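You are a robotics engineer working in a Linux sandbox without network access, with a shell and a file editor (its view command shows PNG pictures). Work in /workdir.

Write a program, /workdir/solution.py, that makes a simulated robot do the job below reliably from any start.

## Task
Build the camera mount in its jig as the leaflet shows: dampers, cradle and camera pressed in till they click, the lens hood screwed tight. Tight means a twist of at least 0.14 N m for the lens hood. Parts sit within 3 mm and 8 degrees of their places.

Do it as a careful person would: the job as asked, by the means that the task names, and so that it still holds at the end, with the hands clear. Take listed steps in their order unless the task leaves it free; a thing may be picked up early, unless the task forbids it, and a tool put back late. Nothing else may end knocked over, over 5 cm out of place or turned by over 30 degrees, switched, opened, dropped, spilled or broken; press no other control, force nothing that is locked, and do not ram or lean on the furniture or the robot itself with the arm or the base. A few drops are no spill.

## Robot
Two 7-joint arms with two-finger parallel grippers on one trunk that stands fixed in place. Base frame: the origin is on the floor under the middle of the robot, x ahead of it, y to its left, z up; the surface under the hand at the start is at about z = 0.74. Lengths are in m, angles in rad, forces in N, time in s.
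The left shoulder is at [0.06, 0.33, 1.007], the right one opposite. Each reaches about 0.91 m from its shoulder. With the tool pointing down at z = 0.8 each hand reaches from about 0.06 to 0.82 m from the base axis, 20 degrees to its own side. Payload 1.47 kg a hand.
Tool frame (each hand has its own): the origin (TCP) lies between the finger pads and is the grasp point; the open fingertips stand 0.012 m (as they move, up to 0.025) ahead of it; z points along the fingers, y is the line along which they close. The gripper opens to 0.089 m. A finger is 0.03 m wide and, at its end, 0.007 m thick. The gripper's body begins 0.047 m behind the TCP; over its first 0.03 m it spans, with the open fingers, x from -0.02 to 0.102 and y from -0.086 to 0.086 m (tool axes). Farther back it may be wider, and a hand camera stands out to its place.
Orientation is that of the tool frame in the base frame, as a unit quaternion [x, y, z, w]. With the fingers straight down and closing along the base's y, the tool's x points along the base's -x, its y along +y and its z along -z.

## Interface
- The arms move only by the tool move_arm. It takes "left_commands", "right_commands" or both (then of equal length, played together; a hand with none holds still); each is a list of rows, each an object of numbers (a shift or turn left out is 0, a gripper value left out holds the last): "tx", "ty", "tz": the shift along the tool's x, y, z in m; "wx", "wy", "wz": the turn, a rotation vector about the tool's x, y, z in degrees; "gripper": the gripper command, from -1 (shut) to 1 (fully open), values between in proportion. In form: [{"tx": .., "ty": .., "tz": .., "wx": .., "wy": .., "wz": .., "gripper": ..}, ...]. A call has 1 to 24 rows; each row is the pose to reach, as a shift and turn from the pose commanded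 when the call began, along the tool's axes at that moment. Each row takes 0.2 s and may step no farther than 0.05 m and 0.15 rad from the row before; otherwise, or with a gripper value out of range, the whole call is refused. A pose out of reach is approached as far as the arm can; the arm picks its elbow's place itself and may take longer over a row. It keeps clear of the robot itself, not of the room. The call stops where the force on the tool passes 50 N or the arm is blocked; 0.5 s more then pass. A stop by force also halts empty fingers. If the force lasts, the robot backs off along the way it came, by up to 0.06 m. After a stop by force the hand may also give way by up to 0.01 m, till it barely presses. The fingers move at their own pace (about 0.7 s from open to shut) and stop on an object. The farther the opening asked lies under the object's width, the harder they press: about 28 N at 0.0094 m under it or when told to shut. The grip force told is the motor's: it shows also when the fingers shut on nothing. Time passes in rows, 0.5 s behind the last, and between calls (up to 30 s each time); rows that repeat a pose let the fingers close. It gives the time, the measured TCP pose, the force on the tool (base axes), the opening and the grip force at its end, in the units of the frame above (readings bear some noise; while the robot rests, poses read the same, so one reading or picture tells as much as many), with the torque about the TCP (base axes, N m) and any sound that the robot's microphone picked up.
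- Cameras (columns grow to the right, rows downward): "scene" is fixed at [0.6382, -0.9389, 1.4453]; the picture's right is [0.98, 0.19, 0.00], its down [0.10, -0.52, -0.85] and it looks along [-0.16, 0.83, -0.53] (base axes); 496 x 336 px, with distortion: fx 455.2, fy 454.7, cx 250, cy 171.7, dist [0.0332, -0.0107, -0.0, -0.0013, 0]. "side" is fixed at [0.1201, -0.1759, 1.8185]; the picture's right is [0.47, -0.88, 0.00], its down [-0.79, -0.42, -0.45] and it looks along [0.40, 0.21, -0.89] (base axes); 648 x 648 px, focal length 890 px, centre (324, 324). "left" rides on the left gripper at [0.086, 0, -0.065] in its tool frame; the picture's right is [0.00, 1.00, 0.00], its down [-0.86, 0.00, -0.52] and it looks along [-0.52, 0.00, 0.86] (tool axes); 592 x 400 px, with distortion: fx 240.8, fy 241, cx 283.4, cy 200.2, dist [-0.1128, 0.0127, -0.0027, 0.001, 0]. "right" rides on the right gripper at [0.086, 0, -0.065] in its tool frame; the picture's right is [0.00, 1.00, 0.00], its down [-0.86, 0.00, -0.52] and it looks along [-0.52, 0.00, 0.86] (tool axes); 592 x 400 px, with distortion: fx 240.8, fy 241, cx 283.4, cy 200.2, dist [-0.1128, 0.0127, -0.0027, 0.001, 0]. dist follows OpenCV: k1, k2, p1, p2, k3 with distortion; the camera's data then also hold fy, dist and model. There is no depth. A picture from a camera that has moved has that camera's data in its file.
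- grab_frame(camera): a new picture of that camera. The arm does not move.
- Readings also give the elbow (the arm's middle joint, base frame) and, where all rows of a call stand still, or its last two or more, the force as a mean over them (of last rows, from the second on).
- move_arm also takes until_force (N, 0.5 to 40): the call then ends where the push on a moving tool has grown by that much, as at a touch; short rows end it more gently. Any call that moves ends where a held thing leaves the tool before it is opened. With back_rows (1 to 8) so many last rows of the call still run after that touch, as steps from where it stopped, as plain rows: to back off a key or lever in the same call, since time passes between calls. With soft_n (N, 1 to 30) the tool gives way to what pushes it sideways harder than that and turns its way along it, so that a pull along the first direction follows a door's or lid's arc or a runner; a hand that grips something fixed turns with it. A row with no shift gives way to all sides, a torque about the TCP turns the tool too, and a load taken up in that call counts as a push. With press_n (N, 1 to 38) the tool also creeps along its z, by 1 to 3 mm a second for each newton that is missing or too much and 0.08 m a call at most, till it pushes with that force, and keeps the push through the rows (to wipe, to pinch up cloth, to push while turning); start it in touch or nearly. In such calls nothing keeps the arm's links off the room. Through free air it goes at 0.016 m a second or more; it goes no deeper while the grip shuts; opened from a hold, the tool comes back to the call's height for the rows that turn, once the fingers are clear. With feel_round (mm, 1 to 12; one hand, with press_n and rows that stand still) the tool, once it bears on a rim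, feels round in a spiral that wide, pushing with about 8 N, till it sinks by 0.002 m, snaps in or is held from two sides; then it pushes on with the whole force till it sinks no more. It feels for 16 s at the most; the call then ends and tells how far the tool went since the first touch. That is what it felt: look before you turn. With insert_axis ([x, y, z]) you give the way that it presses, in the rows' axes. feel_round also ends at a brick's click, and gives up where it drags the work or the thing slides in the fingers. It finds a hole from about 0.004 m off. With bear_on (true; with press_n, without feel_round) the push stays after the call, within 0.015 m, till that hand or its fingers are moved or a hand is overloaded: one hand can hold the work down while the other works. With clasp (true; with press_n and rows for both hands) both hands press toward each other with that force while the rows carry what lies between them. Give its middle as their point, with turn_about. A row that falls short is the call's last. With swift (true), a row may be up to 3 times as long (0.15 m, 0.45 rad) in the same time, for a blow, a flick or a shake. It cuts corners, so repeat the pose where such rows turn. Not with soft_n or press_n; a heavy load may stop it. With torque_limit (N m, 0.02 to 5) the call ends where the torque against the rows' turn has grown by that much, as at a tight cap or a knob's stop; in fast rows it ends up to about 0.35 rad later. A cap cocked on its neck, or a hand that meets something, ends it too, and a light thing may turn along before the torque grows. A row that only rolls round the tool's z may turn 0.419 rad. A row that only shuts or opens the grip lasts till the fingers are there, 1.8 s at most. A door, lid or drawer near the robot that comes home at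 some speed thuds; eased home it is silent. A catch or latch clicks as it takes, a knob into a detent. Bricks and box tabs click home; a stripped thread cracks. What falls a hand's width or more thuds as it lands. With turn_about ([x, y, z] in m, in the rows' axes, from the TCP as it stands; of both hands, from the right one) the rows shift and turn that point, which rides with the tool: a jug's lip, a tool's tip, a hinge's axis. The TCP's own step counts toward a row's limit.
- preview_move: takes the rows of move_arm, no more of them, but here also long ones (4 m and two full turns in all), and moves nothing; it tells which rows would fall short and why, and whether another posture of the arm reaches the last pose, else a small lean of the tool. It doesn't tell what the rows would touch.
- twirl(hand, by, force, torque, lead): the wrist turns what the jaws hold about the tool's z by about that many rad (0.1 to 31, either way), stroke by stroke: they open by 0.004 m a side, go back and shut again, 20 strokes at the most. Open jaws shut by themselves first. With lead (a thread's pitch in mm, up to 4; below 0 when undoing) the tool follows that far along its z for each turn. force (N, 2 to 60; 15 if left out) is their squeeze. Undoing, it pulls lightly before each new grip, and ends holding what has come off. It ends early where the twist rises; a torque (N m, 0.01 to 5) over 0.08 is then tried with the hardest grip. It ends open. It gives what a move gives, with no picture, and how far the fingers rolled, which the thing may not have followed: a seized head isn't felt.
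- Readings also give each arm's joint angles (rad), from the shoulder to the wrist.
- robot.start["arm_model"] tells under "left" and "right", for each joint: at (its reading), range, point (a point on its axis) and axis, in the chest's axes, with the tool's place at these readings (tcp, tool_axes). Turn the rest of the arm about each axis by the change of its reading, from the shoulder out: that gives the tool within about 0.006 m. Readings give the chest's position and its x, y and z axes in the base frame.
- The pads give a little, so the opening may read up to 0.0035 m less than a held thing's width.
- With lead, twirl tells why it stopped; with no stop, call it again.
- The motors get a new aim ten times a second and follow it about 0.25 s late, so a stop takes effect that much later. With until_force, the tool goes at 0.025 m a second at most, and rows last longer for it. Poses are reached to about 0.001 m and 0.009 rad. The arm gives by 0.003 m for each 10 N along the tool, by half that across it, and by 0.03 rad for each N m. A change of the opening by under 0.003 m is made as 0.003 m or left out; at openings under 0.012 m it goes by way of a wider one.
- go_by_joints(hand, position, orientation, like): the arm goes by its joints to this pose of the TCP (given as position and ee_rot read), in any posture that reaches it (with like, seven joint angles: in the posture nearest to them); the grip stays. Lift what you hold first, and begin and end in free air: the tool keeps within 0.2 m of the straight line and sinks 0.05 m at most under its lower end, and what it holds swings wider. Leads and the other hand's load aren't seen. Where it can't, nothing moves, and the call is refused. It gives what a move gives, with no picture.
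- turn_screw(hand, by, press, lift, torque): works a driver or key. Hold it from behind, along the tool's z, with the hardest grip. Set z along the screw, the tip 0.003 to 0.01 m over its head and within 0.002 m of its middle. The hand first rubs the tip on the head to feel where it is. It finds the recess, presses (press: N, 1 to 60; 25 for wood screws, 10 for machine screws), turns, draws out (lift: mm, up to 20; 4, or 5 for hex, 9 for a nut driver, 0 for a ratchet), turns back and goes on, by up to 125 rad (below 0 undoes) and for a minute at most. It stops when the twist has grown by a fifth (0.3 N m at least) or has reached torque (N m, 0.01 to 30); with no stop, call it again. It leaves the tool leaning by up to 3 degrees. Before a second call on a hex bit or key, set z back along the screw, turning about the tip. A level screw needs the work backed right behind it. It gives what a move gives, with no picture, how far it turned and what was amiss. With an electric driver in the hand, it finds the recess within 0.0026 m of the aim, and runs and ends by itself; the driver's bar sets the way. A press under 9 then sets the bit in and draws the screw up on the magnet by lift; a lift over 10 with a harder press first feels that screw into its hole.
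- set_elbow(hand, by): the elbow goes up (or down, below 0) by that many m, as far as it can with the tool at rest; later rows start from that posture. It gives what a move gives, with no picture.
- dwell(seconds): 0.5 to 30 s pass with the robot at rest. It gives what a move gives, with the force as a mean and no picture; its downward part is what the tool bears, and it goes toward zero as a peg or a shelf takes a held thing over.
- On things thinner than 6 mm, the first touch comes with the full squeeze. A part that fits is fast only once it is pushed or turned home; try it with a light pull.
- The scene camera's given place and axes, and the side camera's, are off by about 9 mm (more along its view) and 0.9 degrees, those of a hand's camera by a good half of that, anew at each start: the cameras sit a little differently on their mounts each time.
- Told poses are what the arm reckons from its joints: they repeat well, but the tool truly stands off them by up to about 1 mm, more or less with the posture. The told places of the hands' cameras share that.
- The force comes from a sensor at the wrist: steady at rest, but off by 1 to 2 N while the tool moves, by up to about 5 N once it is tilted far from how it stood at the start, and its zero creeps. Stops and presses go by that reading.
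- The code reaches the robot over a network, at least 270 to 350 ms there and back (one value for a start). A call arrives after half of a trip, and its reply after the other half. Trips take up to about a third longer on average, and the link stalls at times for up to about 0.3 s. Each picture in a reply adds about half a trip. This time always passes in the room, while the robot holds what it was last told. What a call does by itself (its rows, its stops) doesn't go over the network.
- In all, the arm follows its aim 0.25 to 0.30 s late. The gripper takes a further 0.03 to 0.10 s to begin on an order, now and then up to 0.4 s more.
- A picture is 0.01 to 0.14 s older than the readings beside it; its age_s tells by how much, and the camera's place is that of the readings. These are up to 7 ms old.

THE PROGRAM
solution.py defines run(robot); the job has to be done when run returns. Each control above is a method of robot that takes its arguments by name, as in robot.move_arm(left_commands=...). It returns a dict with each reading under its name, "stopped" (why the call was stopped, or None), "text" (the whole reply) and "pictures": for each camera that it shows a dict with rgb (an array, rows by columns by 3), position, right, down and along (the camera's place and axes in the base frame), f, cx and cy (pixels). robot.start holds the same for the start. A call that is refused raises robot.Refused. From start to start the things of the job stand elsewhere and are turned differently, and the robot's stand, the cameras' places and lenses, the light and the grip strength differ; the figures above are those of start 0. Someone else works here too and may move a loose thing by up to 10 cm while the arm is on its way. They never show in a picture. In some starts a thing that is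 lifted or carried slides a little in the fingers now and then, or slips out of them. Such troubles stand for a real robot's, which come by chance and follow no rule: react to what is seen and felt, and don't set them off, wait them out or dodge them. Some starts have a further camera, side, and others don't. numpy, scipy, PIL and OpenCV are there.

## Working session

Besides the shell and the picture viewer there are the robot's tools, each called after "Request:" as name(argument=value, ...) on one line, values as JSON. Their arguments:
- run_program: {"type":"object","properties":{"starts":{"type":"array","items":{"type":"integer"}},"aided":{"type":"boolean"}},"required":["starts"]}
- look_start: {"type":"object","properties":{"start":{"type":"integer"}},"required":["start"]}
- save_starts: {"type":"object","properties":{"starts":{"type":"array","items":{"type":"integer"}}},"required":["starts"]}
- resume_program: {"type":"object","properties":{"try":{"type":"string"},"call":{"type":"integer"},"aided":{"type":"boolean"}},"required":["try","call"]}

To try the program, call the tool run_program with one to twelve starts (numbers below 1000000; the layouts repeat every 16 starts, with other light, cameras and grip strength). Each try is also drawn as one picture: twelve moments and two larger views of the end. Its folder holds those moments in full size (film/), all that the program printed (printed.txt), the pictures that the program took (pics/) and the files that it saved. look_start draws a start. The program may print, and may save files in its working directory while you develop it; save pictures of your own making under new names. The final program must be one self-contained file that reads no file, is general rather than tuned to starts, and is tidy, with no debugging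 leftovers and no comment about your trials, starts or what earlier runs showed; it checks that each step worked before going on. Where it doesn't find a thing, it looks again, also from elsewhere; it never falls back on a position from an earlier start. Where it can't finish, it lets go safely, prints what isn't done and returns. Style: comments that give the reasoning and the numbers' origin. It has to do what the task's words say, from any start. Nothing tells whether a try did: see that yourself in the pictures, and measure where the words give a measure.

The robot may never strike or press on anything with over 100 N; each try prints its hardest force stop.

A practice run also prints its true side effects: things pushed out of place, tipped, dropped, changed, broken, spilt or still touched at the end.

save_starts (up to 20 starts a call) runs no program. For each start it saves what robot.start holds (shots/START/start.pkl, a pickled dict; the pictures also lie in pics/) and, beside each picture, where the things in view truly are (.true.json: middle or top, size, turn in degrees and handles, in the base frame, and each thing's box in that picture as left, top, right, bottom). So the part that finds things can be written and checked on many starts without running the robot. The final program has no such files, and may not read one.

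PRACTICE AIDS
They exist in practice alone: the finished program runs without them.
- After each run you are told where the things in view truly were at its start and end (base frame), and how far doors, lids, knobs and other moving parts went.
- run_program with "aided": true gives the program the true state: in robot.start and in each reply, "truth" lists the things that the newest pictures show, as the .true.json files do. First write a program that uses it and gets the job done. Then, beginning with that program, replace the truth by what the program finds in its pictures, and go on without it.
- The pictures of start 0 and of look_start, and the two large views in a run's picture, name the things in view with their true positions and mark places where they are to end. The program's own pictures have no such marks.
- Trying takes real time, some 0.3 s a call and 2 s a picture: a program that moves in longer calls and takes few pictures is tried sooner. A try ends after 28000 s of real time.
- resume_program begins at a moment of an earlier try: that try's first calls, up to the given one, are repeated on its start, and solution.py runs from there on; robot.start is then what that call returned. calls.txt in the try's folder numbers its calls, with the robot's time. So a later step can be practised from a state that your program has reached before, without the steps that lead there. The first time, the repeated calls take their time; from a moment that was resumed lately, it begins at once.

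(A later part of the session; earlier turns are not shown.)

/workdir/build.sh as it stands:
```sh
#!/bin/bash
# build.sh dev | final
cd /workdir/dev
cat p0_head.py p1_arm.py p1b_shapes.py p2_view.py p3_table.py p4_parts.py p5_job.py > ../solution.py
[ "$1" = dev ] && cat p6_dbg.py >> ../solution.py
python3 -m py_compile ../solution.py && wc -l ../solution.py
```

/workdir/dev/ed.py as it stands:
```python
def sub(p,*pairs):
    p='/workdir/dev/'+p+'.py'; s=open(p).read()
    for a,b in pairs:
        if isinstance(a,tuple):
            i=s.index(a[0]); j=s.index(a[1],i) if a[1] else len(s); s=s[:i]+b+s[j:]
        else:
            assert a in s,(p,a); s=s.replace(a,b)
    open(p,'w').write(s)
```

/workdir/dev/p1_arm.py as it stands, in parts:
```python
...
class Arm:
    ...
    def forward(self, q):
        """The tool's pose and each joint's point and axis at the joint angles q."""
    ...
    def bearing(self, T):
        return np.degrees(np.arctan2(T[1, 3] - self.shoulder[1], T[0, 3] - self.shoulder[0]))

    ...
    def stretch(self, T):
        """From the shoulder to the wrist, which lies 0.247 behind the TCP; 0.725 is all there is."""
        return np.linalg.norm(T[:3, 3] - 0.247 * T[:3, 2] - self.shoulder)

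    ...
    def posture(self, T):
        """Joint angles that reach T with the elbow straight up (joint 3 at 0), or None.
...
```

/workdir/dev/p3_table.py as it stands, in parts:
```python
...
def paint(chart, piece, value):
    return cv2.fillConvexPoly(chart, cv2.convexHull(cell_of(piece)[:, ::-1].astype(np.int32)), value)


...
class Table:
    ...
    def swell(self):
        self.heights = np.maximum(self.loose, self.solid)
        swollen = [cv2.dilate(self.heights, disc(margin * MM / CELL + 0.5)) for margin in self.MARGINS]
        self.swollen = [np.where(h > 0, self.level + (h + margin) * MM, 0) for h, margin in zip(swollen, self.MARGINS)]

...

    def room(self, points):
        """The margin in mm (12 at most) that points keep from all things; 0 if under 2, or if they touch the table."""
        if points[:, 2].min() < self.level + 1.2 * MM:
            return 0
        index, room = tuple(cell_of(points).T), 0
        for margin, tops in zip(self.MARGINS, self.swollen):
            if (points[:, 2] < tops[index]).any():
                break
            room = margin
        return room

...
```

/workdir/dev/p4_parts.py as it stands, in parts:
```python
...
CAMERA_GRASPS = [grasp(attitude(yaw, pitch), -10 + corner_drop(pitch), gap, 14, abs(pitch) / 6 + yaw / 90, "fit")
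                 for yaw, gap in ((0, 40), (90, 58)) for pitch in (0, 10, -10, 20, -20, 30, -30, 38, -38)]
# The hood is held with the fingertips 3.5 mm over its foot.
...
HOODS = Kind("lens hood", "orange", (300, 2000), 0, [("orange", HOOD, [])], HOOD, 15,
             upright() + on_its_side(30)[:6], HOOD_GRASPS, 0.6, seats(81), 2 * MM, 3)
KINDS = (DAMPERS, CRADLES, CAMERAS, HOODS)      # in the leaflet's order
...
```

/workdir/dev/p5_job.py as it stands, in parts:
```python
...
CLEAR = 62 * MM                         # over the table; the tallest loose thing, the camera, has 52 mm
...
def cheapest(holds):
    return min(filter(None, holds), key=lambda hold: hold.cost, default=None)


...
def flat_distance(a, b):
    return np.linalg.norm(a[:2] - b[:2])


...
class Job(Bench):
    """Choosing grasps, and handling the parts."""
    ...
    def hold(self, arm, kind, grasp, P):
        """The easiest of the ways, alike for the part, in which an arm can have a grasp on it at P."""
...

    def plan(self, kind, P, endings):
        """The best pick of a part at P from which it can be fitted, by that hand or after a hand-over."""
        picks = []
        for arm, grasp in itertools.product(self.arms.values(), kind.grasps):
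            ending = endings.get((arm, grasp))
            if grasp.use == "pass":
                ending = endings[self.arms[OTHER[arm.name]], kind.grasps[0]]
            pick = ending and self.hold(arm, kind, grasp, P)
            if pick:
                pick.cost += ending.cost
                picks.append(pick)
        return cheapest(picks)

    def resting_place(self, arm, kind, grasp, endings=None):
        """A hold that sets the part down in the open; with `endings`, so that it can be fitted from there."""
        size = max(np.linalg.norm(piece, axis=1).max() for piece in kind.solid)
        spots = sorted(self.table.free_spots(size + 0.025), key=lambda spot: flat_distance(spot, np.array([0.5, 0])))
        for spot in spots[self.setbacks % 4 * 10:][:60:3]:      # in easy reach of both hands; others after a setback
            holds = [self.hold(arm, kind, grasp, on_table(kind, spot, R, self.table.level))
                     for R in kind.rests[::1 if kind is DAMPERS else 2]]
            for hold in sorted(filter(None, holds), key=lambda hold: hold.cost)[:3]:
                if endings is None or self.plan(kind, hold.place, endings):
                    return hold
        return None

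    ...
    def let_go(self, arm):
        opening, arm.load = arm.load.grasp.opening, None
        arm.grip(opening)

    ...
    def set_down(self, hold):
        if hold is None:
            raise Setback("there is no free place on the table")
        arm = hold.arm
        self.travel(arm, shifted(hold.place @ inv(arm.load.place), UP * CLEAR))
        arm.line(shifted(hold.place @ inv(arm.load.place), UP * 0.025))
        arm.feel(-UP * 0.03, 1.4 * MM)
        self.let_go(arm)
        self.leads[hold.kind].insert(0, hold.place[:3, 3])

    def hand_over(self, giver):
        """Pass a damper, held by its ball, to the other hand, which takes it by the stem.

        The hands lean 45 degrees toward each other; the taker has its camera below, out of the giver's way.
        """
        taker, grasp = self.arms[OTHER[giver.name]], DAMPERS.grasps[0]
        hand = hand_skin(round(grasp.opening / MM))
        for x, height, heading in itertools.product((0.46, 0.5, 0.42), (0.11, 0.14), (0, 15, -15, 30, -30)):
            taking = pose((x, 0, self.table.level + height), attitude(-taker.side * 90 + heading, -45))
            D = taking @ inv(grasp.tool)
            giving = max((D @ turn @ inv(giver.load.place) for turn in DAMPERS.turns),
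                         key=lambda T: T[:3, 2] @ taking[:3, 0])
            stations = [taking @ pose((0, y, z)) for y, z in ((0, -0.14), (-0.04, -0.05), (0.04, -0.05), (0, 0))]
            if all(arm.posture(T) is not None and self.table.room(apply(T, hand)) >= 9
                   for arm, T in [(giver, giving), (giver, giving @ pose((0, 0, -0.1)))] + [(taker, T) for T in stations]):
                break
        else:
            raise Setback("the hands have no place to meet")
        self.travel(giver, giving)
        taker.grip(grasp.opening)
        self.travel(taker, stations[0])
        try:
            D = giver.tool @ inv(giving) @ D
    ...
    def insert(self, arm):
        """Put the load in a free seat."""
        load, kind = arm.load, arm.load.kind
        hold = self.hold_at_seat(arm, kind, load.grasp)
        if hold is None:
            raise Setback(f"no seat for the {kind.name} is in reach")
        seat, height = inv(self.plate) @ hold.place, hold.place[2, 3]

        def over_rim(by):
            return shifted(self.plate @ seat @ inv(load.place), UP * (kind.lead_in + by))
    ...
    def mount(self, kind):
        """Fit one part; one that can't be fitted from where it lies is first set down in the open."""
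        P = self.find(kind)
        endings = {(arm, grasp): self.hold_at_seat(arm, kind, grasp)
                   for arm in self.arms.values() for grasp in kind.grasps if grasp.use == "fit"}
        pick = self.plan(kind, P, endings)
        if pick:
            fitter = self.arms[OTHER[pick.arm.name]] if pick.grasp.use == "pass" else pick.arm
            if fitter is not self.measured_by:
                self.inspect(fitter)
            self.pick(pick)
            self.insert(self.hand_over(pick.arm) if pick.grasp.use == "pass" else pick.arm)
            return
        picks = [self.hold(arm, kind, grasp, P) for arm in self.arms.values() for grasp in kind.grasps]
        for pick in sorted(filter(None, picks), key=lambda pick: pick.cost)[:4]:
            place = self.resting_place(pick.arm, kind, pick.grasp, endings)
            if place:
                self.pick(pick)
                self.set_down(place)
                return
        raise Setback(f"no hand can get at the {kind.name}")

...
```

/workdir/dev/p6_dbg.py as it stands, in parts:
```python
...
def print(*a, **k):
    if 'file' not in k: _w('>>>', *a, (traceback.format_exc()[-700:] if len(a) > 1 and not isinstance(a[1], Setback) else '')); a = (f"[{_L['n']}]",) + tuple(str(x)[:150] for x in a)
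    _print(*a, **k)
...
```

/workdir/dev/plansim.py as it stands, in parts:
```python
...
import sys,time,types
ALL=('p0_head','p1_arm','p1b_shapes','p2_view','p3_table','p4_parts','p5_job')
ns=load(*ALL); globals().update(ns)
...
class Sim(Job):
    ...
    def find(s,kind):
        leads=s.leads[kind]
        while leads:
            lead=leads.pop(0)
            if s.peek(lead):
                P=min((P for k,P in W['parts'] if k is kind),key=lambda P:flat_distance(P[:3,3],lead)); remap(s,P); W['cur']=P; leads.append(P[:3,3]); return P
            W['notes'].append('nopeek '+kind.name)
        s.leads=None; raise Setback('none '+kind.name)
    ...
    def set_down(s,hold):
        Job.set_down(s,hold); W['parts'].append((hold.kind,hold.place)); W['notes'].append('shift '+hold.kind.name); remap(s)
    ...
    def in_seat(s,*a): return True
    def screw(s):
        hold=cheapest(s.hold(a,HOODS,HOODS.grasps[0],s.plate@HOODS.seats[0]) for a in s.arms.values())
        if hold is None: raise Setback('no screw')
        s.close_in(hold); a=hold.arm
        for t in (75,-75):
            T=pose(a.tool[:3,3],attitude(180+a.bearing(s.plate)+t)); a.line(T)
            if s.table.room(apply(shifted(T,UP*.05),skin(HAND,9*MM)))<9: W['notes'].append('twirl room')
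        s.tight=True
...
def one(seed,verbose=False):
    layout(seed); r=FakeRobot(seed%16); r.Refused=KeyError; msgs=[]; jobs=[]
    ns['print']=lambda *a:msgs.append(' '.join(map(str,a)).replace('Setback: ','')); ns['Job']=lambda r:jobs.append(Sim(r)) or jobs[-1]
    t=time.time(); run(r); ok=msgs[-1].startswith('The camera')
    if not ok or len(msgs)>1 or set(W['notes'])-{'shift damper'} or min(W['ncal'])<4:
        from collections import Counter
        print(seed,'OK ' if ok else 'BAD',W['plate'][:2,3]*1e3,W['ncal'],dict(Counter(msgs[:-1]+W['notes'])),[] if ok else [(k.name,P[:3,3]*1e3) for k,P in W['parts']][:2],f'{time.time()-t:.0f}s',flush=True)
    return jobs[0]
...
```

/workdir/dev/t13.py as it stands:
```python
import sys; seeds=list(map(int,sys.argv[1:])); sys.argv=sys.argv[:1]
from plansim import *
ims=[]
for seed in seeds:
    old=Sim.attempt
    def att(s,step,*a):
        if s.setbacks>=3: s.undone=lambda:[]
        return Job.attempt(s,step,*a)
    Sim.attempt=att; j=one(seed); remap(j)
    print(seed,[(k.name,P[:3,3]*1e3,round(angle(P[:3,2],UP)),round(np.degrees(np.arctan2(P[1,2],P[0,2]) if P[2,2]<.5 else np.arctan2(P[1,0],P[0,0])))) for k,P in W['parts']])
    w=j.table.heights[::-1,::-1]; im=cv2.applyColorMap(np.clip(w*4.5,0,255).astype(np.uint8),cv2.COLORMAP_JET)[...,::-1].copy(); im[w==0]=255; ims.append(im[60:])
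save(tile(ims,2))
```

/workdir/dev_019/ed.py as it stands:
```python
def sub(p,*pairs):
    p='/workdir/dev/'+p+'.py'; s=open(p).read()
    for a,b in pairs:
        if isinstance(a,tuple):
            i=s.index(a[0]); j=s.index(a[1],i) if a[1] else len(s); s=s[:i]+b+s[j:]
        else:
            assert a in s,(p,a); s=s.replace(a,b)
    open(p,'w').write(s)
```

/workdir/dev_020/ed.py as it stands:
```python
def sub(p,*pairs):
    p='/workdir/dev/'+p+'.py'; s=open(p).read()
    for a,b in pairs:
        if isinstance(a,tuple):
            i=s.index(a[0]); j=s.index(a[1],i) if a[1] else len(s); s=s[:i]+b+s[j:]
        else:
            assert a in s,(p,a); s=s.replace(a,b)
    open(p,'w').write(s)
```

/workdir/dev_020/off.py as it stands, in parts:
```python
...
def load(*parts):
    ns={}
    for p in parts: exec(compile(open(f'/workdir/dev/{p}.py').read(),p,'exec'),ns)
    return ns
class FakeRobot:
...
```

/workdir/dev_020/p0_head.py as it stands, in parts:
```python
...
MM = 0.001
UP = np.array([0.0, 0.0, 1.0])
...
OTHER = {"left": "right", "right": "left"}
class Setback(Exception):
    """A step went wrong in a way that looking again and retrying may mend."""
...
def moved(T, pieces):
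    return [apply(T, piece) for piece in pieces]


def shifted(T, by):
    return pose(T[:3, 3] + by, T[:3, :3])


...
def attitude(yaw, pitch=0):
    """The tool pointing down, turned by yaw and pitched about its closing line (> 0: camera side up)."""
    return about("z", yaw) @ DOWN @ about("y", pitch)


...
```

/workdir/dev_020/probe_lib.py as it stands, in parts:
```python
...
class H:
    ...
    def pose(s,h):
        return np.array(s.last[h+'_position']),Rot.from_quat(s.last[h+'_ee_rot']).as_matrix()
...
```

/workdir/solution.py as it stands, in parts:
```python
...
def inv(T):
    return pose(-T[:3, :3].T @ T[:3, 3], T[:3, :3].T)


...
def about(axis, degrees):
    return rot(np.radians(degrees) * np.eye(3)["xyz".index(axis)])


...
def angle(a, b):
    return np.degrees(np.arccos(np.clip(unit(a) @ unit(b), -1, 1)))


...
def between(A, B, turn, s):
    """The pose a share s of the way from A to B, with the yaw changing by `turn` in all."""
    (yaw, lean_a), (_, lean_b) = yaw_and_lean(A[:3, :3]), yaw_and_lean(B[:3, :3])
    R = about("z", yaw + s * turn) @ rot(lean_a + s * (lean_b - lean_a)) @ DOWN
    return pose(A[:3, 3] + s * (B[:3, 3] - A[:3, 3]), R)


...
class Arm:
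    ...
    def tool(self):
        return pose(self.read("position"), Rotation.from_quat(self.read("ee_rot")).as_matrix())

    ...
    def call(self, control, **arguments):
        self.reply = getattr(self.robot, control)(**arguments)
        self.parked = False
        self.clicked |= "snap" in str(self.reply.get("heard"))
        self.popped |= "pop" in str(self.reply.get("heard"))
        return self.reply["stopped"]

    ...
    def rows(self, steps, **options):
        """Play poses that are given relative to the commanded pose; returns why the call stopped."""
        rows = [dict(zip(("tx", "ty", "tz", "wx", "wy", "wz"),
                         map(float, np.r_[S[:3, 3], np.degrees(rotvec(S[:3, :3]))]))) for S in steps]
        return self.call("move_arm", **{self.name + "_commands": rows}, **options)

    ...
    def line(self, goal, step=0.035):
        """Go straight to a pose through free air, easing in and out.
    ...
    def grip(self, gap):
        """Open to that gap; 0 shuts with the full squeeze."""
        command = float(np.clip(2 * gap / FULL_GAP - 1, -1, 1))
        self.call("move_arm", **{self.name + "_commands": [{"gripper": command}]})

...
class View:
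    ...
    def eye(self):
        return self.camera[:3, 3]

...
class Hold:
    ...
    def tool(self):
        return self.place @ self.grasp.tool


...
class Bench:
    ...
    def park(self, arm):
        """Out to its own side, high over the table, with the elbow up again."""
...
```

View /tmp/a.png

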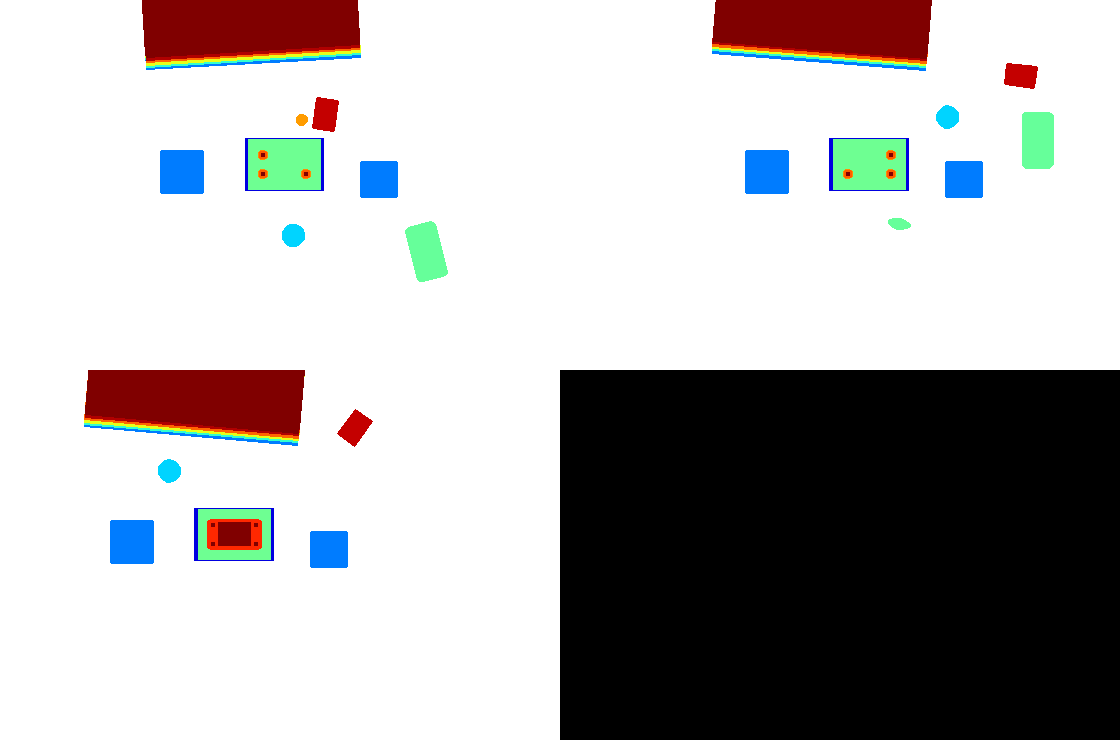

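```bash
cd /workdir/dev; python3 - <<'E'
from ed import sub
sub('p3_table',('''    def room(self, points):''','''    def enter(self, pieces):
        """Enter a loose part that was put, or left, at a known place."""
        corners = np.vstack(pieces)
        paint(self.loose, corners, (corners[:, 2].max() - self.level) / MM)
        self.swell()

    def room(self, points):'''))
sub('p4_parts',('for pitch in (0, 10, -10, 20, -20, 30, -30, 38, -38)]','for pitch in (0, 10, -10, 20, -20, 30, -30, 38, -38, 45, -45)]'))
sub('p5_job',
 (('    def plan(self','    def resting_place'),'''    def plan(self, kind, P, endings):
        """The best pick of a part at P from which it can be fitted, by that hand or after a hand-over."""
        picks = []
        for arm, grasp in itertools.product(self.arms.values(), kind.grasps):
            ending = endings.get((arm, grasp))
            if grasp.use == "pass":
                ending = endings[self.arms[OTHER[arm.name]], kind.grasps[0]]
            pick = (ending or grasp.use == "pass") and self.hold(arm, kind, grasp, P)
            if pick:
                pick.cost += ending.cost if ending else 30      # the taker has to stand it on the table first
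                picks.append(pick)
        return cheapest(picks)

'''),
 ('''        self.let_go(arm)
        self.leads[hold.kind].insert(0, hold.place[:3, 3])
''','''        self.let_go(arm)
        self.leads[hold.kind].insert(0, hold.place[:3, 3])
        self.table.enter(moved(hold.place, hold.kind.solid))

    def shift(self, kind, P, endings=None):
        """Take a part to a resting place; tells whether a hand could get at it."""
        picks = [self.hold(arm, kind, grasp, P) for arm in self.arms.values() for grasp in kind.grasps]
        for pick in sorted(filter(None, picks), key=lambda pick: pick.cost)[:4]:
            place = self.resting_place(pick.arm, kind, pick.grasp, endings)
            if place:
                self.pick(pick)
                self.set_down(place)
                return True
        self.table.enter(moved(P, kind.solid))
        return False

    def make_room(self, spot):
        """Take away the nearest loose part that is within a hand's reach (90 mm) of a spot."""
        distance, kind, i = min(((flat_distance(lead, spot), kind, i) for kind in KINDS
                                 for i, lead in enumerate(self.leads[kind]) if flat_distance(lead, spot) > 0.015),
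                                key=lambda entry: entry[0], default=(1, None, None))
        if distance < 0.09:
            self.leads[kind].insert(0, self.leads[kind].pop(i))
            self.shift(kind, self.find(kind))
'''),
 ('''        if hold is None:
            raise Setback(f"no seat for the {kind.name} is in reach")
''','''        if hold is None:
            return self.set_down(self.resting_place(arm, kind, load.grasp))
'''),
 ('"""Put the load in a free seat."""','"""Put the load in a free seat; if none is in reach with this grasp, on the table to be gripped anew."""'),
 (('''            self.insert(self.hand_over(pick.arm) if''','    def screw'),'''            self.insert(self.hand_over(pick.arm) if pick.grasp.use == "pass" else pick.arm)
        elif not self.shift(kind, P, endings):
            self.make_room(P[:3, 3])
            raise Setback(f"no hand can get at the {kind.name}")

'''))
E
export OMP_NUM_THREADS=1; python3 - <<'E'
import sys; sys.argv=sys.argv[:1]
from plansim import *
for s in (31,46,51): one(s)
E
(timeout 520 python3 plansim.py 100 160 18 > /tmp/ps0.txt 2>&1 & timeout 520 python3 plansim.py 200 260 18 > /tmp/ps1.txt 2>&1; wait); cat /tmp/ps0.txt /tmp/ps1.txt | cut -c1-260
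```

```text
31 BAD [680. -10.] [5, 5] {'no hand can get at the damper': 1, 'no screw': 29, 'shift camera': 1} [] 17s
46 OK  [680. -60.] [5, 3] {'shift damper': 1, 'shift camera': 1} [] 12s
51 BAD [680.  90.] [3, 5] {'no hand can get at the camera': 25} [('camera', array([ 894., -151.,  766.])), ('lens hood', array([807., 220., 749.]))] 15s
106 BAD [680. -10.] [5, 5] {'no screw': 30} [] 18s
108 OK  [680.  90.] [3, 5] {'shift cradle': 1} [] 11s
117 BAD [680. -60.] [5, 3] {'no hand can get at the damper': 20} [('cradle', array([491., -41., 746.])), ('camera', array([ 808., -348.,  766.]))] 19s
119 BAD [680. -10.] [5, 5] {'no screw': 30} [] 18s
120 OK  [680. -60.] [5, 3] {} [] 10s
125 OK  [ 680. -110.] [5, 3] {} [] 8s
133 OK  [ 680. -110.] [5, 3] {} [] 9s
134 BAD [680. -10.] [5, 5] {'no screw': 30} [] 17s
137 BAD [680. -60.] [5, 3] {'no hand can get at the cradle': 22} [('cradle', array([ 790., -174.,  746.])), ('camera', array([ 776., -290.,  766.]))] 10s
201 OK  [ 680. -110.] [5, 3] {'shift damper': 1} [] 13s
205 BAD [680. -10.] [5, 5] {'no screw': 30} [] 16s
208 OK  [680.  90.] [3, 5] {} [] 11s
215 OK  [680. -60.] [5, 3] {} [] 8s
216 OK  [680. -60.] [5, 3] {} [] 9s
217 OK  [680.  90.] [3, 5] {} [] 10s
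218 OK  [680.  90.] [3, 5] {} [] 13s
220 BAD [680. -10.] [5, 5] {'no screw': 30} [] 16s
223 BAD [680. -10.] [5, 5] {'no screw': 30} [] 15s
229 OK  [680. -60.] [5, 3] {} [] 9s
```

```bash
cd /workdir; ./build.sh dev; cd dev; export OMP_NUM_THREADS=1; python3 - <<'E'
import sys; sys.argv=sys.argv[:1]
from plansim import *
np.set_printoptions(precision=3)
r=FakeRobot(0); r.Refused=KeyError; j=Job(r)
for c in ((.68,-.01),(.68,.04),(.68,-.06),(.70,0),(.73,.04)):
  for a in j.arms.values():
    P=pose((*c,.7655+.081)); T=P@HOODS.grasps[0].tool; T=pose(T[:3,3],attitude(180+a.bearing(T)))
    print(c,a.name,[(round(a.stretch(shifted(T,UP*z)),3), None if (q:=a.posture(shifted(T,UP*z))) is None else round(q[3],2)) for z in (0,.03,CLEAR)])
a=j.arms['left']; print(FakeRobot(0).start['arm_model']['left']['range']); print(a.points)
for q4 in (0,.2,.3,.4,.5,.6,.7,.8,.9):
    q=np.array([0,.5,0,q4,0,1,0.]); T,p,_=a.forward(q); print(q4,round(a.stretch(T),4),end='; ')
E
python3 t13.py 117 137 | cut -c1-420
```

```text
1645 ../solution.py
(0.68, -0.01) left [(np.float64(0.715), None), (np.float64(0.72), None), (np.float64(0.726), None)]
(0.68, -0.01) right [(np.float64(0.706), np.float64(0.88)), (np.float64(0.711), None), (np.float64(0.717), None)]
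(0.68, 0.04) left [(np.float64(0.692), np.float64(1.03)), (np.float64(0.697), np.float64(0.97)), (np.float64(0.704), np.float64(0.88))]
(0.68, 0.04) right [(np.float64(0.73), None), (np.float64(0.735), None), (np.float64(0.741), None)]
(0.68, -0.06) left [(np.float64(0.74), None), (np.float64(0.745), None), (np.float64(0.751), None)]
(0.68, -0.06) right [(np.float64(0.684), np.float64(1.1)), (np.float64(0.69), np.float64(1.05)), (np.float64(0.697), np.float64(0.97))]
(0.7, 0) left [(np.float64(0.727), None), (np.float64(0.732), None), (np.float64(0.739), None)]
(0.7, 0) right [(np.float64(0.728), None), (np.float64(0.733), None), (np.float64(0.739), None)]
(0.73, 0.04) left [(np.float64(0.737), None), (np.float64(0.742), None), (np.float64(0.749), None)]
(0.73, 0.04) right [(np.float64(0.773), None), (np.float64(0.777), None), (np.float64(0.783), None)]
[[-3.05433, 3.05433], [-2.02458, 2.05949], [-3.05433, 3.05433], [-0.05236, 3.15905], [-3.05433, 3.05433], [-1.65806, 3.10669], [-3.05433, 3.05433]]
[[0.06  0.33  1.007]
 [0.06  0.33  1.007]
 [0.032 0.446 1.274]
 [0.079 0.427 1.287]
 [0.386 0.259 1.26 ]
 [0.386 0.259 1.26 ]
 [0.45  0.217 1.163]]
0 0.7026; 0.2 0.7152; 0.3 0.7189; 0.4 0.7208; 0.5 0.721; 0.6 0.7195; 0.7 0.7162; 0.8 0.7112; 0.9 0.7044; 117 OK  [680. -60.] [5, 3] {'no hand can get at the damper': 3} [] 9s
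117 [('cradle', array([491., -41., 746.]), 0, 113), ('camera', array([ 808., -348.,  766.]), 0, 116), ('lens hood', array([547., 133., 749.]), 0, -32), ('damper', array([762.,   2., 749.]), 90, -100)]
137 OK  [680. -60.] [5, 3] {'no hand can get at the cradle': 3} [] 8s
137 [('cradle', array([ 790., -174.,  746.]), 0, 100), ('camera', array([ 776., -290.,  766.]), 0, 28), ('lens hood', array([777., 272., 749.]), 0, -168)]
```

```bash
cd /workdir; cat > dev/probe5.py <<'E'

def _run(robot):
    job = Job(robot); job.plate = job.leaflet = np.eye(4)
    for a in job.arms.values(): job.park(a)
    a = job.arms['right']; way = about('z', 12) @ [1, 0, 0]     # off to the right of the leaflet
    way = about('z', -12) @ [1, 0, 0]
    def at(r, yaw=0): return pose(np.r_[(a.shoulder + way * r)[:2], 0.88], attitude(168 + yaw))
    a.line(at(0.6))
    for r in (0.68, 0.69, 0.695, 0.70, 0.703, 0.706, 0.709, 0.712):
        T = at(r); a.rows([inv(a.tool) @ between(a.tool, T, 0, s) for s in (0.25, 0.5, 0.75, 1, 1)])
        print(f"r {r} stretch {a.stretch(T):.4f} miss", np.round((a.tool - T)[:3, 3] * 1e3, 1), f"lean {angle(a.tool[:3,2], -UP):.1f} q", np.round(a.joints, 2).tolist(), a.reply['time_s'])
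    a.line(at(0.65)); a.line(at(0.698, 75)); a.grip(0.03)
    print('twirl at', round(a.stretch(a.tool), 4))
    for k in range(2):
        s = a.call('twirl', hand='right', by=np.radians(150), force=15, torque=0.18, lead=0.8)
        print(s, a.reply.get('fingers rolled'), np.round((a.tool - at(0.698))[:3, 3] * 1e3, 1), np.round(a.joints, 2).tolist())
        a.line(at(0.698, 75))
    a.line(at(0.5))
    for by in (-0.1, 0.2):
        T = a.tool; s = a.call('set_elbow', hand='right', by=by)
        print('elbow', by, s, np.round(a.joints, 2).tolist(), np.round((a.tool - T)[:3, 3] * 1e3, 1), a.reply['time_s'])
E
cat dev/probe5.py >> solution.py; grep -c "lift_elbow" runs/02[13]_start*/trace.txt | grep -v ":0"
```

```text
runs/021_start0/trace.txt:5
runs/021_start14/trace.txt:5
runs/021_start2/trace.txt:1
runs/021_start203/trace.txt:20
runs/021_start206/trace.txt:6
runs/021_start213/trace.txt:5
runs/021_start27/trace.txt:7
runs/021_start4/trace.txt:4
runs/021_start9/trace.txt:9
runs/023_start225/trace.txt:2
runs/023_start227/trace.txt:6
runs/023_start230/trace.txt:2
runs/023_start231/trace.txt:11
runs/023_start232/trace.txt:3
runs/023_start234/trace.txt:5
runs/023_start236/trace.txt:13
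runs/023_start243/trace.txt:10
runs/023_start250/trace.txt:3
runs/023_start252/trace.txt:4
runs/023_start263/trace.txt:1
```

Request:
run_program(starts=[0], aided=true)

```text
start 0: the program ran to its end; ended at 48 s after 21 calls; force stops 0; side effects: none; picture: runs/024_start0/film.png
truly, at the start (base frame, m): rubber damper middle [0.655, 0.236, 0.76], turned 63.0 degrees; rubber damper middle [0.431, 0.067, 0.76], turned 152.0 degrees; rubber damper middle [0.742, 0.134, 0.76], turned 13.0 degrees; rubber damper middle [0.529, 0.206, 0.76], turned 10.0 degrees; camera cradle middle [0.561, -0.197, 0.747], turned -65.0 degrees; mapping camera middle [0.672, -0.07, 0.766], turned 32.0 degrees; lens hood middle [0.463, 0.139, 0.749], turned -135.0 degrees; damper holder middle [0.565, 0.295, 0.747], turned -90.0 degrees; hanger plate middle [0.58, 0.09, 0.764], turned -90.0 degrees; cradle rest middle [0.55, -0.1, 0.747], turned -90.0 degrees
truly, at the end (base frame, m): rubber damper middle [0.655, 0.236, 0.76], turned 63.0 degrees; rubber damper middle [0.431, 0.067, 0.76], turned 152.0 degrees; rubber damper middle [0.742, 0.134, 0.76], turned 13.0 degrees; rubber damper middle [0.529, 0.206, 0.76], turned 10.0 degrees; camera cradle middle [0.561, -0.197, 0.747], turned -65.0 degrees; mapping camera middle [0.672, -0.07, 0.766], turned 32.0 degrees; lens hood middle [0.463, 0.139, 0.749], turned -135.0 degrees; cradle rest middle [0.55, -0.1, 0.747], turned -90.0 degrees
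[4] r 0.68 stretch 0.6905 miss [-0.4 -0.2 -0.4] lean 0.3 q [-0.32, 0.85, 0.2, 1.05, -0.16, 1.25, 0.07] 12.7
[5] r 0.69 stretch 0.7004 miss [ 0.4 -0.   0.2] lean 0.3 q [-0.3, 0.91, 0.19, 0.94, -0.16, 1.3, 0.06] 14.6
[6] r 0.695 stretch 0.7053 miss [-0.4  0.5  0.1] lean 0.3 q [-0.3, 0.95, 0.19, 0.88, -0.16, 1.32, 0.06] 16.4
[7] r 0.7 stretch 0.7102 miss [-0.  -0.1  0.2] lean 0.4 q [-0.29, 1.0, 0.19, 0.78, -0.16, 1.38, 0.05] 18.2
[8] r 0.703 stretch 0.7132 miss [ 1.1 -0.3  0.6] lean 0.3 q [-0.28, 1.02, 0.18, 0.76, -0.16, 1.38, 0.05] 20.1
[9] r 0.706 stretch 0.7161 miss [-0.3  0.3 -0.7] lean 0.3 q [-0.28, 1.04, 0.18, 0.72, -0.16, 1.39, 0.05] 21.9
[10] r 0.709 stretch 0.7191 miss [-0.9 -0.2  0.2] lean 0.5 q [-0.27, 1.1, 0.18, 0.59, -0.16, 1.46, 0.04] 23.8
[11] r 0.712 stretch 0.7221 miss [ 0.6 -0.1 -0.1] lean 0.3 q [-0.26, 1.15, 0.18, 0.51, -0.16, 1.49, 0.03] 25.6
[14] twirl at 0.7081
[15] the jaws are shut, and hold nothing 0.0 [-0.  -1.   0.4] [-0.38, 0.99, 0.38, 0.84, -0.32, 1.36, -1.2]
[17] the jaws are shut, and hold nothing 0.0 [-0.4  0.  -0.8] [-0.38, 0.99, 0.38, 0.84, -0.32, 1.35, -1.19]
[20] elbow -0.1 None [-1.42, 0.91, 1.51, 1.98, -0.97, 1.29, 0.65] [ 0.8 -0.5  0.9] 45.9
[21] elbow 0.2 None [-0.87, 0.26, 0.7, 2.04, -0.22, 0.91, 0.16] [-0.3  0.8 -0.6] 47.7
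[21] sim 48 s, cpu 0 s, 0 views
```

```bash
cd /workdir; ls; ls dev; wc -l dev/p*.py; cat build.sh
```

```text
__pycache__
build.sh
dev
dev_019
dev_020
mont.py
pics
runs
shots
solution.py
start0
summ.py
tr.sh
cal.pkl
cal2.pkl
cal3.pkl
collect1.py
e1.py
e2.py
e3.py
ed.py
inhand.py
moves.py
off.py
p0_head.py
p1_arm.py
p1b_shapes.py
p2_view.py
p3_table.py
p4_parts.py
p5_job.py
p6_dbg.py
plansim.py
probe2.py
probe3.py
probe4.py
probe5.py
probe_lib.py
rv.py
t1.py
t10.py
t11.py
t12.py
t13.py
t2.py
t3.py
t4.py
t5.py
t6.py
t7.py
t8.py
t9.py
vl.py
  110 dev/p0_head.py
  203 dev/p1_arm.py
   81 dev/p1b_shapes.py
  209 dev/p2_view.py
  127 dev/p3_table.py
  175 dev/p4_parts.py
  666 dev/p5_job.py
   74 dev/p6_dbg.py
   84 dev/plansim.py
   25 dev/probe2.py
   25 dev/probe3.py
   38 dev/probe4.py
   21 dev/probe5.py
   51 dev/probe_lib.py
 1889 total
#!/bin/bash
# build.sh dev | final
cd /workdir/dev
cat p0_head.py p1_arm.py p1b_shapes.py p2_view.py p3_table.py p4_parts.py p5_job.py > ../solution.py
[ "$1" = dev ] && cat p6_dbg.py >> ../solution.py
python3 -m py_compile ../solution.py && wc -l ../solution.py
```

```bash
cd /workdir; cat dev/p0_head.py dev/p1_arm.py
```

```text
"""Build the mapping-camera mount in its jig: four dampers, cradle, camera, lens hood.

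Each hand camera is first calibrated on the hanger plate.  Every part is then found by
colour and shape, measured by fitting its model to close pictures, gripped with a grasp
that is checked for reach and clearance, measured again in the hand, and pressed home
(or screwed tight) under force control.  Lengths are in m, forces in N, angles in degrees
unless they are joint angles; poses are 4 x 4 matrices in the base frame.
"""
import functools
import itertools
from dataclasses import dataclass

import cv2
import numpy as np
from scipy import ndimage
from scipy.spatial.transform import Rotation

MM = 0.001
UP = np.array([0.0, 0.0, 1.0])
SIDE = {"left": 1, "right": -1}
OTHER = {"left": "right", "right": "left"}


class Setback(Exception):
    """A step went wrong in a way that looking again and retrying may mend."""


# ---------------------------------------------------------------- poses

def pose(position=(0, 0, 0), rotation=np.eye(3)):
    T = np.eye(4)
    T[:3, :3], T[:3, 3] = rotation, position
    return T


def inv(T):
    return pose(-T[:3, :3].T @ T[:3, 3], T[:3, :3].T)


def apply(T, points):
    return np.asarray(points) @ T[:3, :3].T + T[:3, 3]


def moved(T, pieces):
    return [apply(T, piece) for piece in pieces]


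def shifted(T, by):
    return pose(T[:3, 3] + by, T[:3, :3])


def unit(v):
    return v / np.maximum(np.linalg.norm(v, axis=-1, keepdims=True), 1e-12)


def rot(vector):
    """Rotation matrix of a rotation vector in rad."""
    return cv2.Rodrigues(np.array(vector, float))[0]


def rotvec(R):
    return Rotation.from_matrix(R).as_rotvec()


def about(axis, degrees):
    return rot(np.radians(degrees) * np.eye(3)["xyz".index(axis)])


def swing(a, b):
    """The least rotation that takes the unit vector a to b."""
    axis = np.cross(a, b)
    if np.linalg.norm(axis) < 1e-9:
        axis = np.cross(a, np.eye(3)[np.argmin(np.abs(a))])
    return rot(unit(axis) * np.arccos(np.clip(a @ b, -1, 1)))


def angle(a, b):
    return np.degrees(np.arccos(np.clip(unit(a) @ unit(b), -1, 1)))


def near(A, B, distance, degrees):
    miss = inv(A) @ B
    return np.linalg.norm(miss[:3, 3]) < distance and np.linalg.norm(rotvec(miss[:3, :3])) < np.radians(degrees)


def wrap(degrees, period=360):
    return (degrees + period / 2) % period - period / 2


DOWN = np.diag([-1.0, 1.0, -1.0])   # fingers down, closing along y, hand camera toward the robot


def attitude(yaw, pitch=0):
    """The tool pointing down, turned by yaw and pitched about its closing line (> 0: camera side up)."""
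    return about("z", yaw) @ DOWN @ about("y", pitch)


def yaw_and_lean(R):
    """Split a tool orientation into a yaw and the lean (rotation vector) that rides with it."""
    level = swing(R[:, 2], -UP) @ R @ DOWN
    yaw = np.degrees(np.arctan2(level[1, 0], level[0, 0]))
    return yaw, rotvec(about("z", -yaw) @ R @ DOWN)


def between(A, B, turn, s):
    """The pose a share s of the way from A to B, with the yaw changing by `turn` in all."""
    (yaw, lean_a), (_, lean_b) = yaw_and_lean(A[:3, :3]), yaw_and_lean(B[:3, :3])
    R = about("z", yaw + s * turn) @ rot(lean_a + s * (lean_b - lean_a)) @ DOWN
    return pose(A[:3, 3] + s * (B[:3, 3] - A[:3, 3]), R)


# ---------------------------------------------------------------- the arms

FULL_GAP = 0.0888


def fingertip(gap):
    """How far the fingertips stand ahead of the TCP: 12 mm open, 25 mm at most.

    They swing on links 55 mm long, which stand parallel to the tool at a gap of 18 mm.
    """
    return np.sqrt(0.055 ** 2 - (gap / 2 - 0.009) ** 2) - 0.030


def camera_pose(picture):
    axes = np.array([picture[key] for key in ("right", "down", "along")]).T
    return pose(picture["position"], Rotation.from_matrix(axes).as_matrix())


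class Arm:
    """One arm: its kinematics, its readings and its moves."""

    def __init__(self, robot, name):
        self.robot, self.name, self.side = robot, name, SIDE[name]
        self.reply = robot.start
        model, chest = robot.start["arm_model"][name], np.array(robot.start["chest position"])
        self.q0 = np.array(model["at"])
        self.points = np.array(model["point"]) + chest
        self.axes = unit(np.array(model["axis"]))
        self.tool0 = pose(model["tcp"] + chest, Rotation.from_matrix(np.array(model["tool_axes"]).T).as_matrix())
        self.shoulder = self.points[0]
        self.clicked = self.popped = False      # whether a part was heard to click in, or to pop out
        self.told_mount = inv(self.tool) @ camera_pose(robot.start["pictures"][name])
        self.mount = self.told_mount    # the camera's place on the hand, till it is calibrated
        self.table_colour = None
        self.parked = False
        self.load = None                # the part in the fingers

    # -- readings

    def read(self, key):
        return np.array(self.reply[f"{self.name}_{key}"], float)

    @property
    def tool(self):
        return pose(self.read("position"), Rotation.from_quat(self.read("ee_rot")).as_matrix())

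    @property
    def joints(self):
        return self.read("joint angles")

    @property
    def gap(self):
        return float(self.read("finger_gap"))

    @property
    def force(self):
        return self.read("mean force" if f"{self.name}_mean force" in self.reply else "wrist_force")

    # -- kinematics

    def forward(self, q):
        """The tool's pose and each joint's point and axis at the joint angles q."""
        R, t = np.eye(3), np.zeros(3)
        points, axes = np.empty((7, 3)), np.empty((7, 3))
        for i, change in enumerate(q - self.q0):
            points[i], axes[i] = R @ self.points[i] + t, R @ self.axes[i]
            R = R @ rot(self.axes[i] * change)
            t = points[i] - R @ self.points[i]
        return pose(t, R) @ self.tool0, points, axes

    def jacobian(self, q):
        T, points, axes = self.forward(q)
        return T, np.vstack([np.cross(axes, T[:3, 3] - points).T, axes.T])

    def bearing(self, T):
        return np.degrees(np.arctan2(T[1, 3] - self.shoulder[1], T[0, 3] - self.shoulder[0]))

    def roll(self, T):
        """How far the hand is turned from having its camera on the far side, where joint 7 reads 0."""
        return wrap(yaw_and_lean(T[:3, :3])[0] - self.bearing(T) - 180)

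    def stretch(self, T):
        """From the shoulder to the wrist, which lies 0.247 behind the TCP; 0.725 is all there is."""
        return np.linalg.norm(T[:3, 3] - 0.247 * T[:3, 2] - self.shoulder)

    def strain(self, T):
        """A cost for rolling the hand far, stretching the arm and reaching across the chest."""
        return (abs(self.roll(T)) / 90 + max(0, self.stretch(T) - 0.68) / 0.015
                + max(0, -self.side * self.bearing(T) - 35) / 10)

    def posture(self, T):
        """Joint angles that reach T with the elbow straight up (joint 3 at 0), or None.

        The bounds keep 13 mm short of the stretched arm (joint 4), away from the straight
        wrist (joint 6) and 0.2 rad inside the roll's range: at that limit the arm would
        swing its elbow far round, toward the robot itself.
        """
        if self.stretch(T) > 0.725:
            return None
        q = np.r_[-self.side * np.radians(self.bearing(T)), 0.5, 0, 1.6, 0, 1.1, self.side * np.radians(self.roll(T))]
        free = [0, 1, 3, 4, 5, 6]
        for _ in range(25):
            now, J = self.jacobian(q)
            miss = np.r_[T[:3, 3] - now[:3, 3], rotvec(T[:3, :3] @ now[:3, :3].T)]
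            if np.abs(miss).max() < 2e-4:
                q[6] = (q[6] + np.pi) % (2 * np.pi) - np.pi
                easy = 0.8 < q[3] < 2.75 and abs(q[4]) < 1.7 and 0.35 < q[5] < 2.7 and abs(q[6]) < 2.85
                return q if easy else None
            J = J[:, free]
            step = np.linalg.solve(J.T @ J + 1e-5 * np.eye(6), J.T @ miss)
            q[free] += step / max(1, np.abs(step).max() / 0.4)
        return None

    def turn_between(self, A, roll, B):
        """The change of yaw from A (reached with joint 7 at `roll`) to B that stays within its range."""
        q = self.posture(B)
        change = wrap(yaw_and_lean(B[:3, :3])[0] - yaw_and_lean(A[:3, :3])[0])
        if q is None:
            return change
        wanted = self.side * np.degrees(q[6] - roll) + self.bearing(B) - self.bearing(A)
        return wanted + wrap(change - wanted)

    def viewpoint(self, target, yaw, pitch, distance, above, aside=0.0):
        """The tool pose that puts a target `distance` from the camera, `above` (degrees) and `aside` off its axis."""
        R = attitude(yaw, pitch)
        return pose(target - R @ apply(self.mount, about("x", above) @ [aside, 0, distance]), R)

    # -- moves

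    def call(self, control, **arguments):
        self.reply = getattr(self.robot, control)(**arguments)
        self.parked = False
        self.clicked |= "snap" in str(self.reply.get("heard"))
        self.popped |= "pop" in str(self.reply.get("heard"))
        return self.reply["stopped"]

    def unhindered(self, stopped, expected=None):
        if stopped and not (expected and expected in stopped):
            raise Setback(f"the {self.name} arm was stopped ({stopped})")

    def rows(self, steps, **options):
        """Play poses that are given relative to the commanded pose; returns why the call stopped."""
        rows = [dict(zip(("tx", "ty", "tz", "wx", "wy", "wz"),
                         map(float, np.r_[S[:3, 3], np.degrees(rotvec(S[:3, :3]))]))) for S in steps]
        return self.call("move_arm", **{self.name + "_commands": rows}, **options)

    def nudge(self, by, step=2 * MM, **options):
        """Shift the commanded pose (base axes), whatever load bends the arm at the moment."""
        by = self.tool[:3, :3].T @ by
        n = int(np.clip(np.ceil(np.linalg.norm(by) / step), 1, 22))
        return self.rows([pose(by * min(i / n, 1)) for i in range(1, n + 3)], **options)

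    def feel(self, by, step=2 * MM):
        """Shift slowly and stop at a touch (3.5 N: the moving sensor errs by 2); tells whether there was one."""
        stopped = self.nudge(by, step, until_force=3.5)
        self.unhindered(stopped, "as was asked")
        return bool(stopped)

    def line(self, goal, step=0.035):
        """Go straight to a pose through free air, easing in and out.

        An arm that starts out bent by a load misses by that bend, so it may take a second go.
        """
        for _ in range(2):
            start = origin = self.tool
            turn = self.turn_between(start, self.joints[6], goal)
            lean = np.linalg.norm(yaw_and_lean(goal[:3, :3])[1] - yaw_and_lean(start[:3, :3])[1])
            # Rows may step 0.05 m and 0.15 rad; a call holds 24 rows and here stays under half a turn.
            n = 1 + int(max(np.linalg.norm(goal[:3, 3] - start[:3, 3]) / step, (abs(np.radians(turn)) + lean) / 0.14))
            shares = np.cumsum(np.r_[0.5, np.ones(n - 1), 0.5]) / n
            for part in np.array_split(shares, len(shares) // 21 + 1):
                path = [between(start, goal, turn, s) for s in part]
                self.unhindered(self.rows([inv(origin) @ T for T in path]))
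                origin = path[-1]
            if near(self.tool, goal, 6 * MM, 3.5):
                return
        raise Setback(f"the {self.name} arm fell short of its goal")

    def settle(self, goal):
        """Make up a small miss.  The joints move in steps worth about 1 mm, so less than 0.7 mm is let be."""
        for _ in range(2):
            if not near(self.tool, goal, 0.7 * MM, 0.6):
                self.line(goal, 0.01)

    def grip(self, gap):
        """Open to that gap; 0 shuts with the full squeeze."""
        command = float(np.clip(2 * gap / FULL_GAP - 1, -1, 1))
        self.call("move_arm", **{self.name + "_commands": [{"gripper": command}]})

    def by_joints(self, goal):
        self.unhindered(self.call("go_by_joints", hand=self.name, position=goal[:3, 3].tolist(),
                                  orientation=Rotation.from_matrix(goal[:3, :3]).as_quat().tolist(),
                                  like=self.posture(goal).tolist()))

    def lift_elbow(self):
        """The arm picks its elbow's place itself, and lets it sink bit by bit as the hand rolls to and fro."""
        if abs(self.joints[2]) > 1.1:
            self.call("set_elbow", hand=self.name, by=0.2)

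    def look(self):
        picture = self.robot.grab_frame(camera=self.name)["pictures"][self.name]
        return View(picture, self, camera_pose(picture) @ inv(self.told_mount))
```

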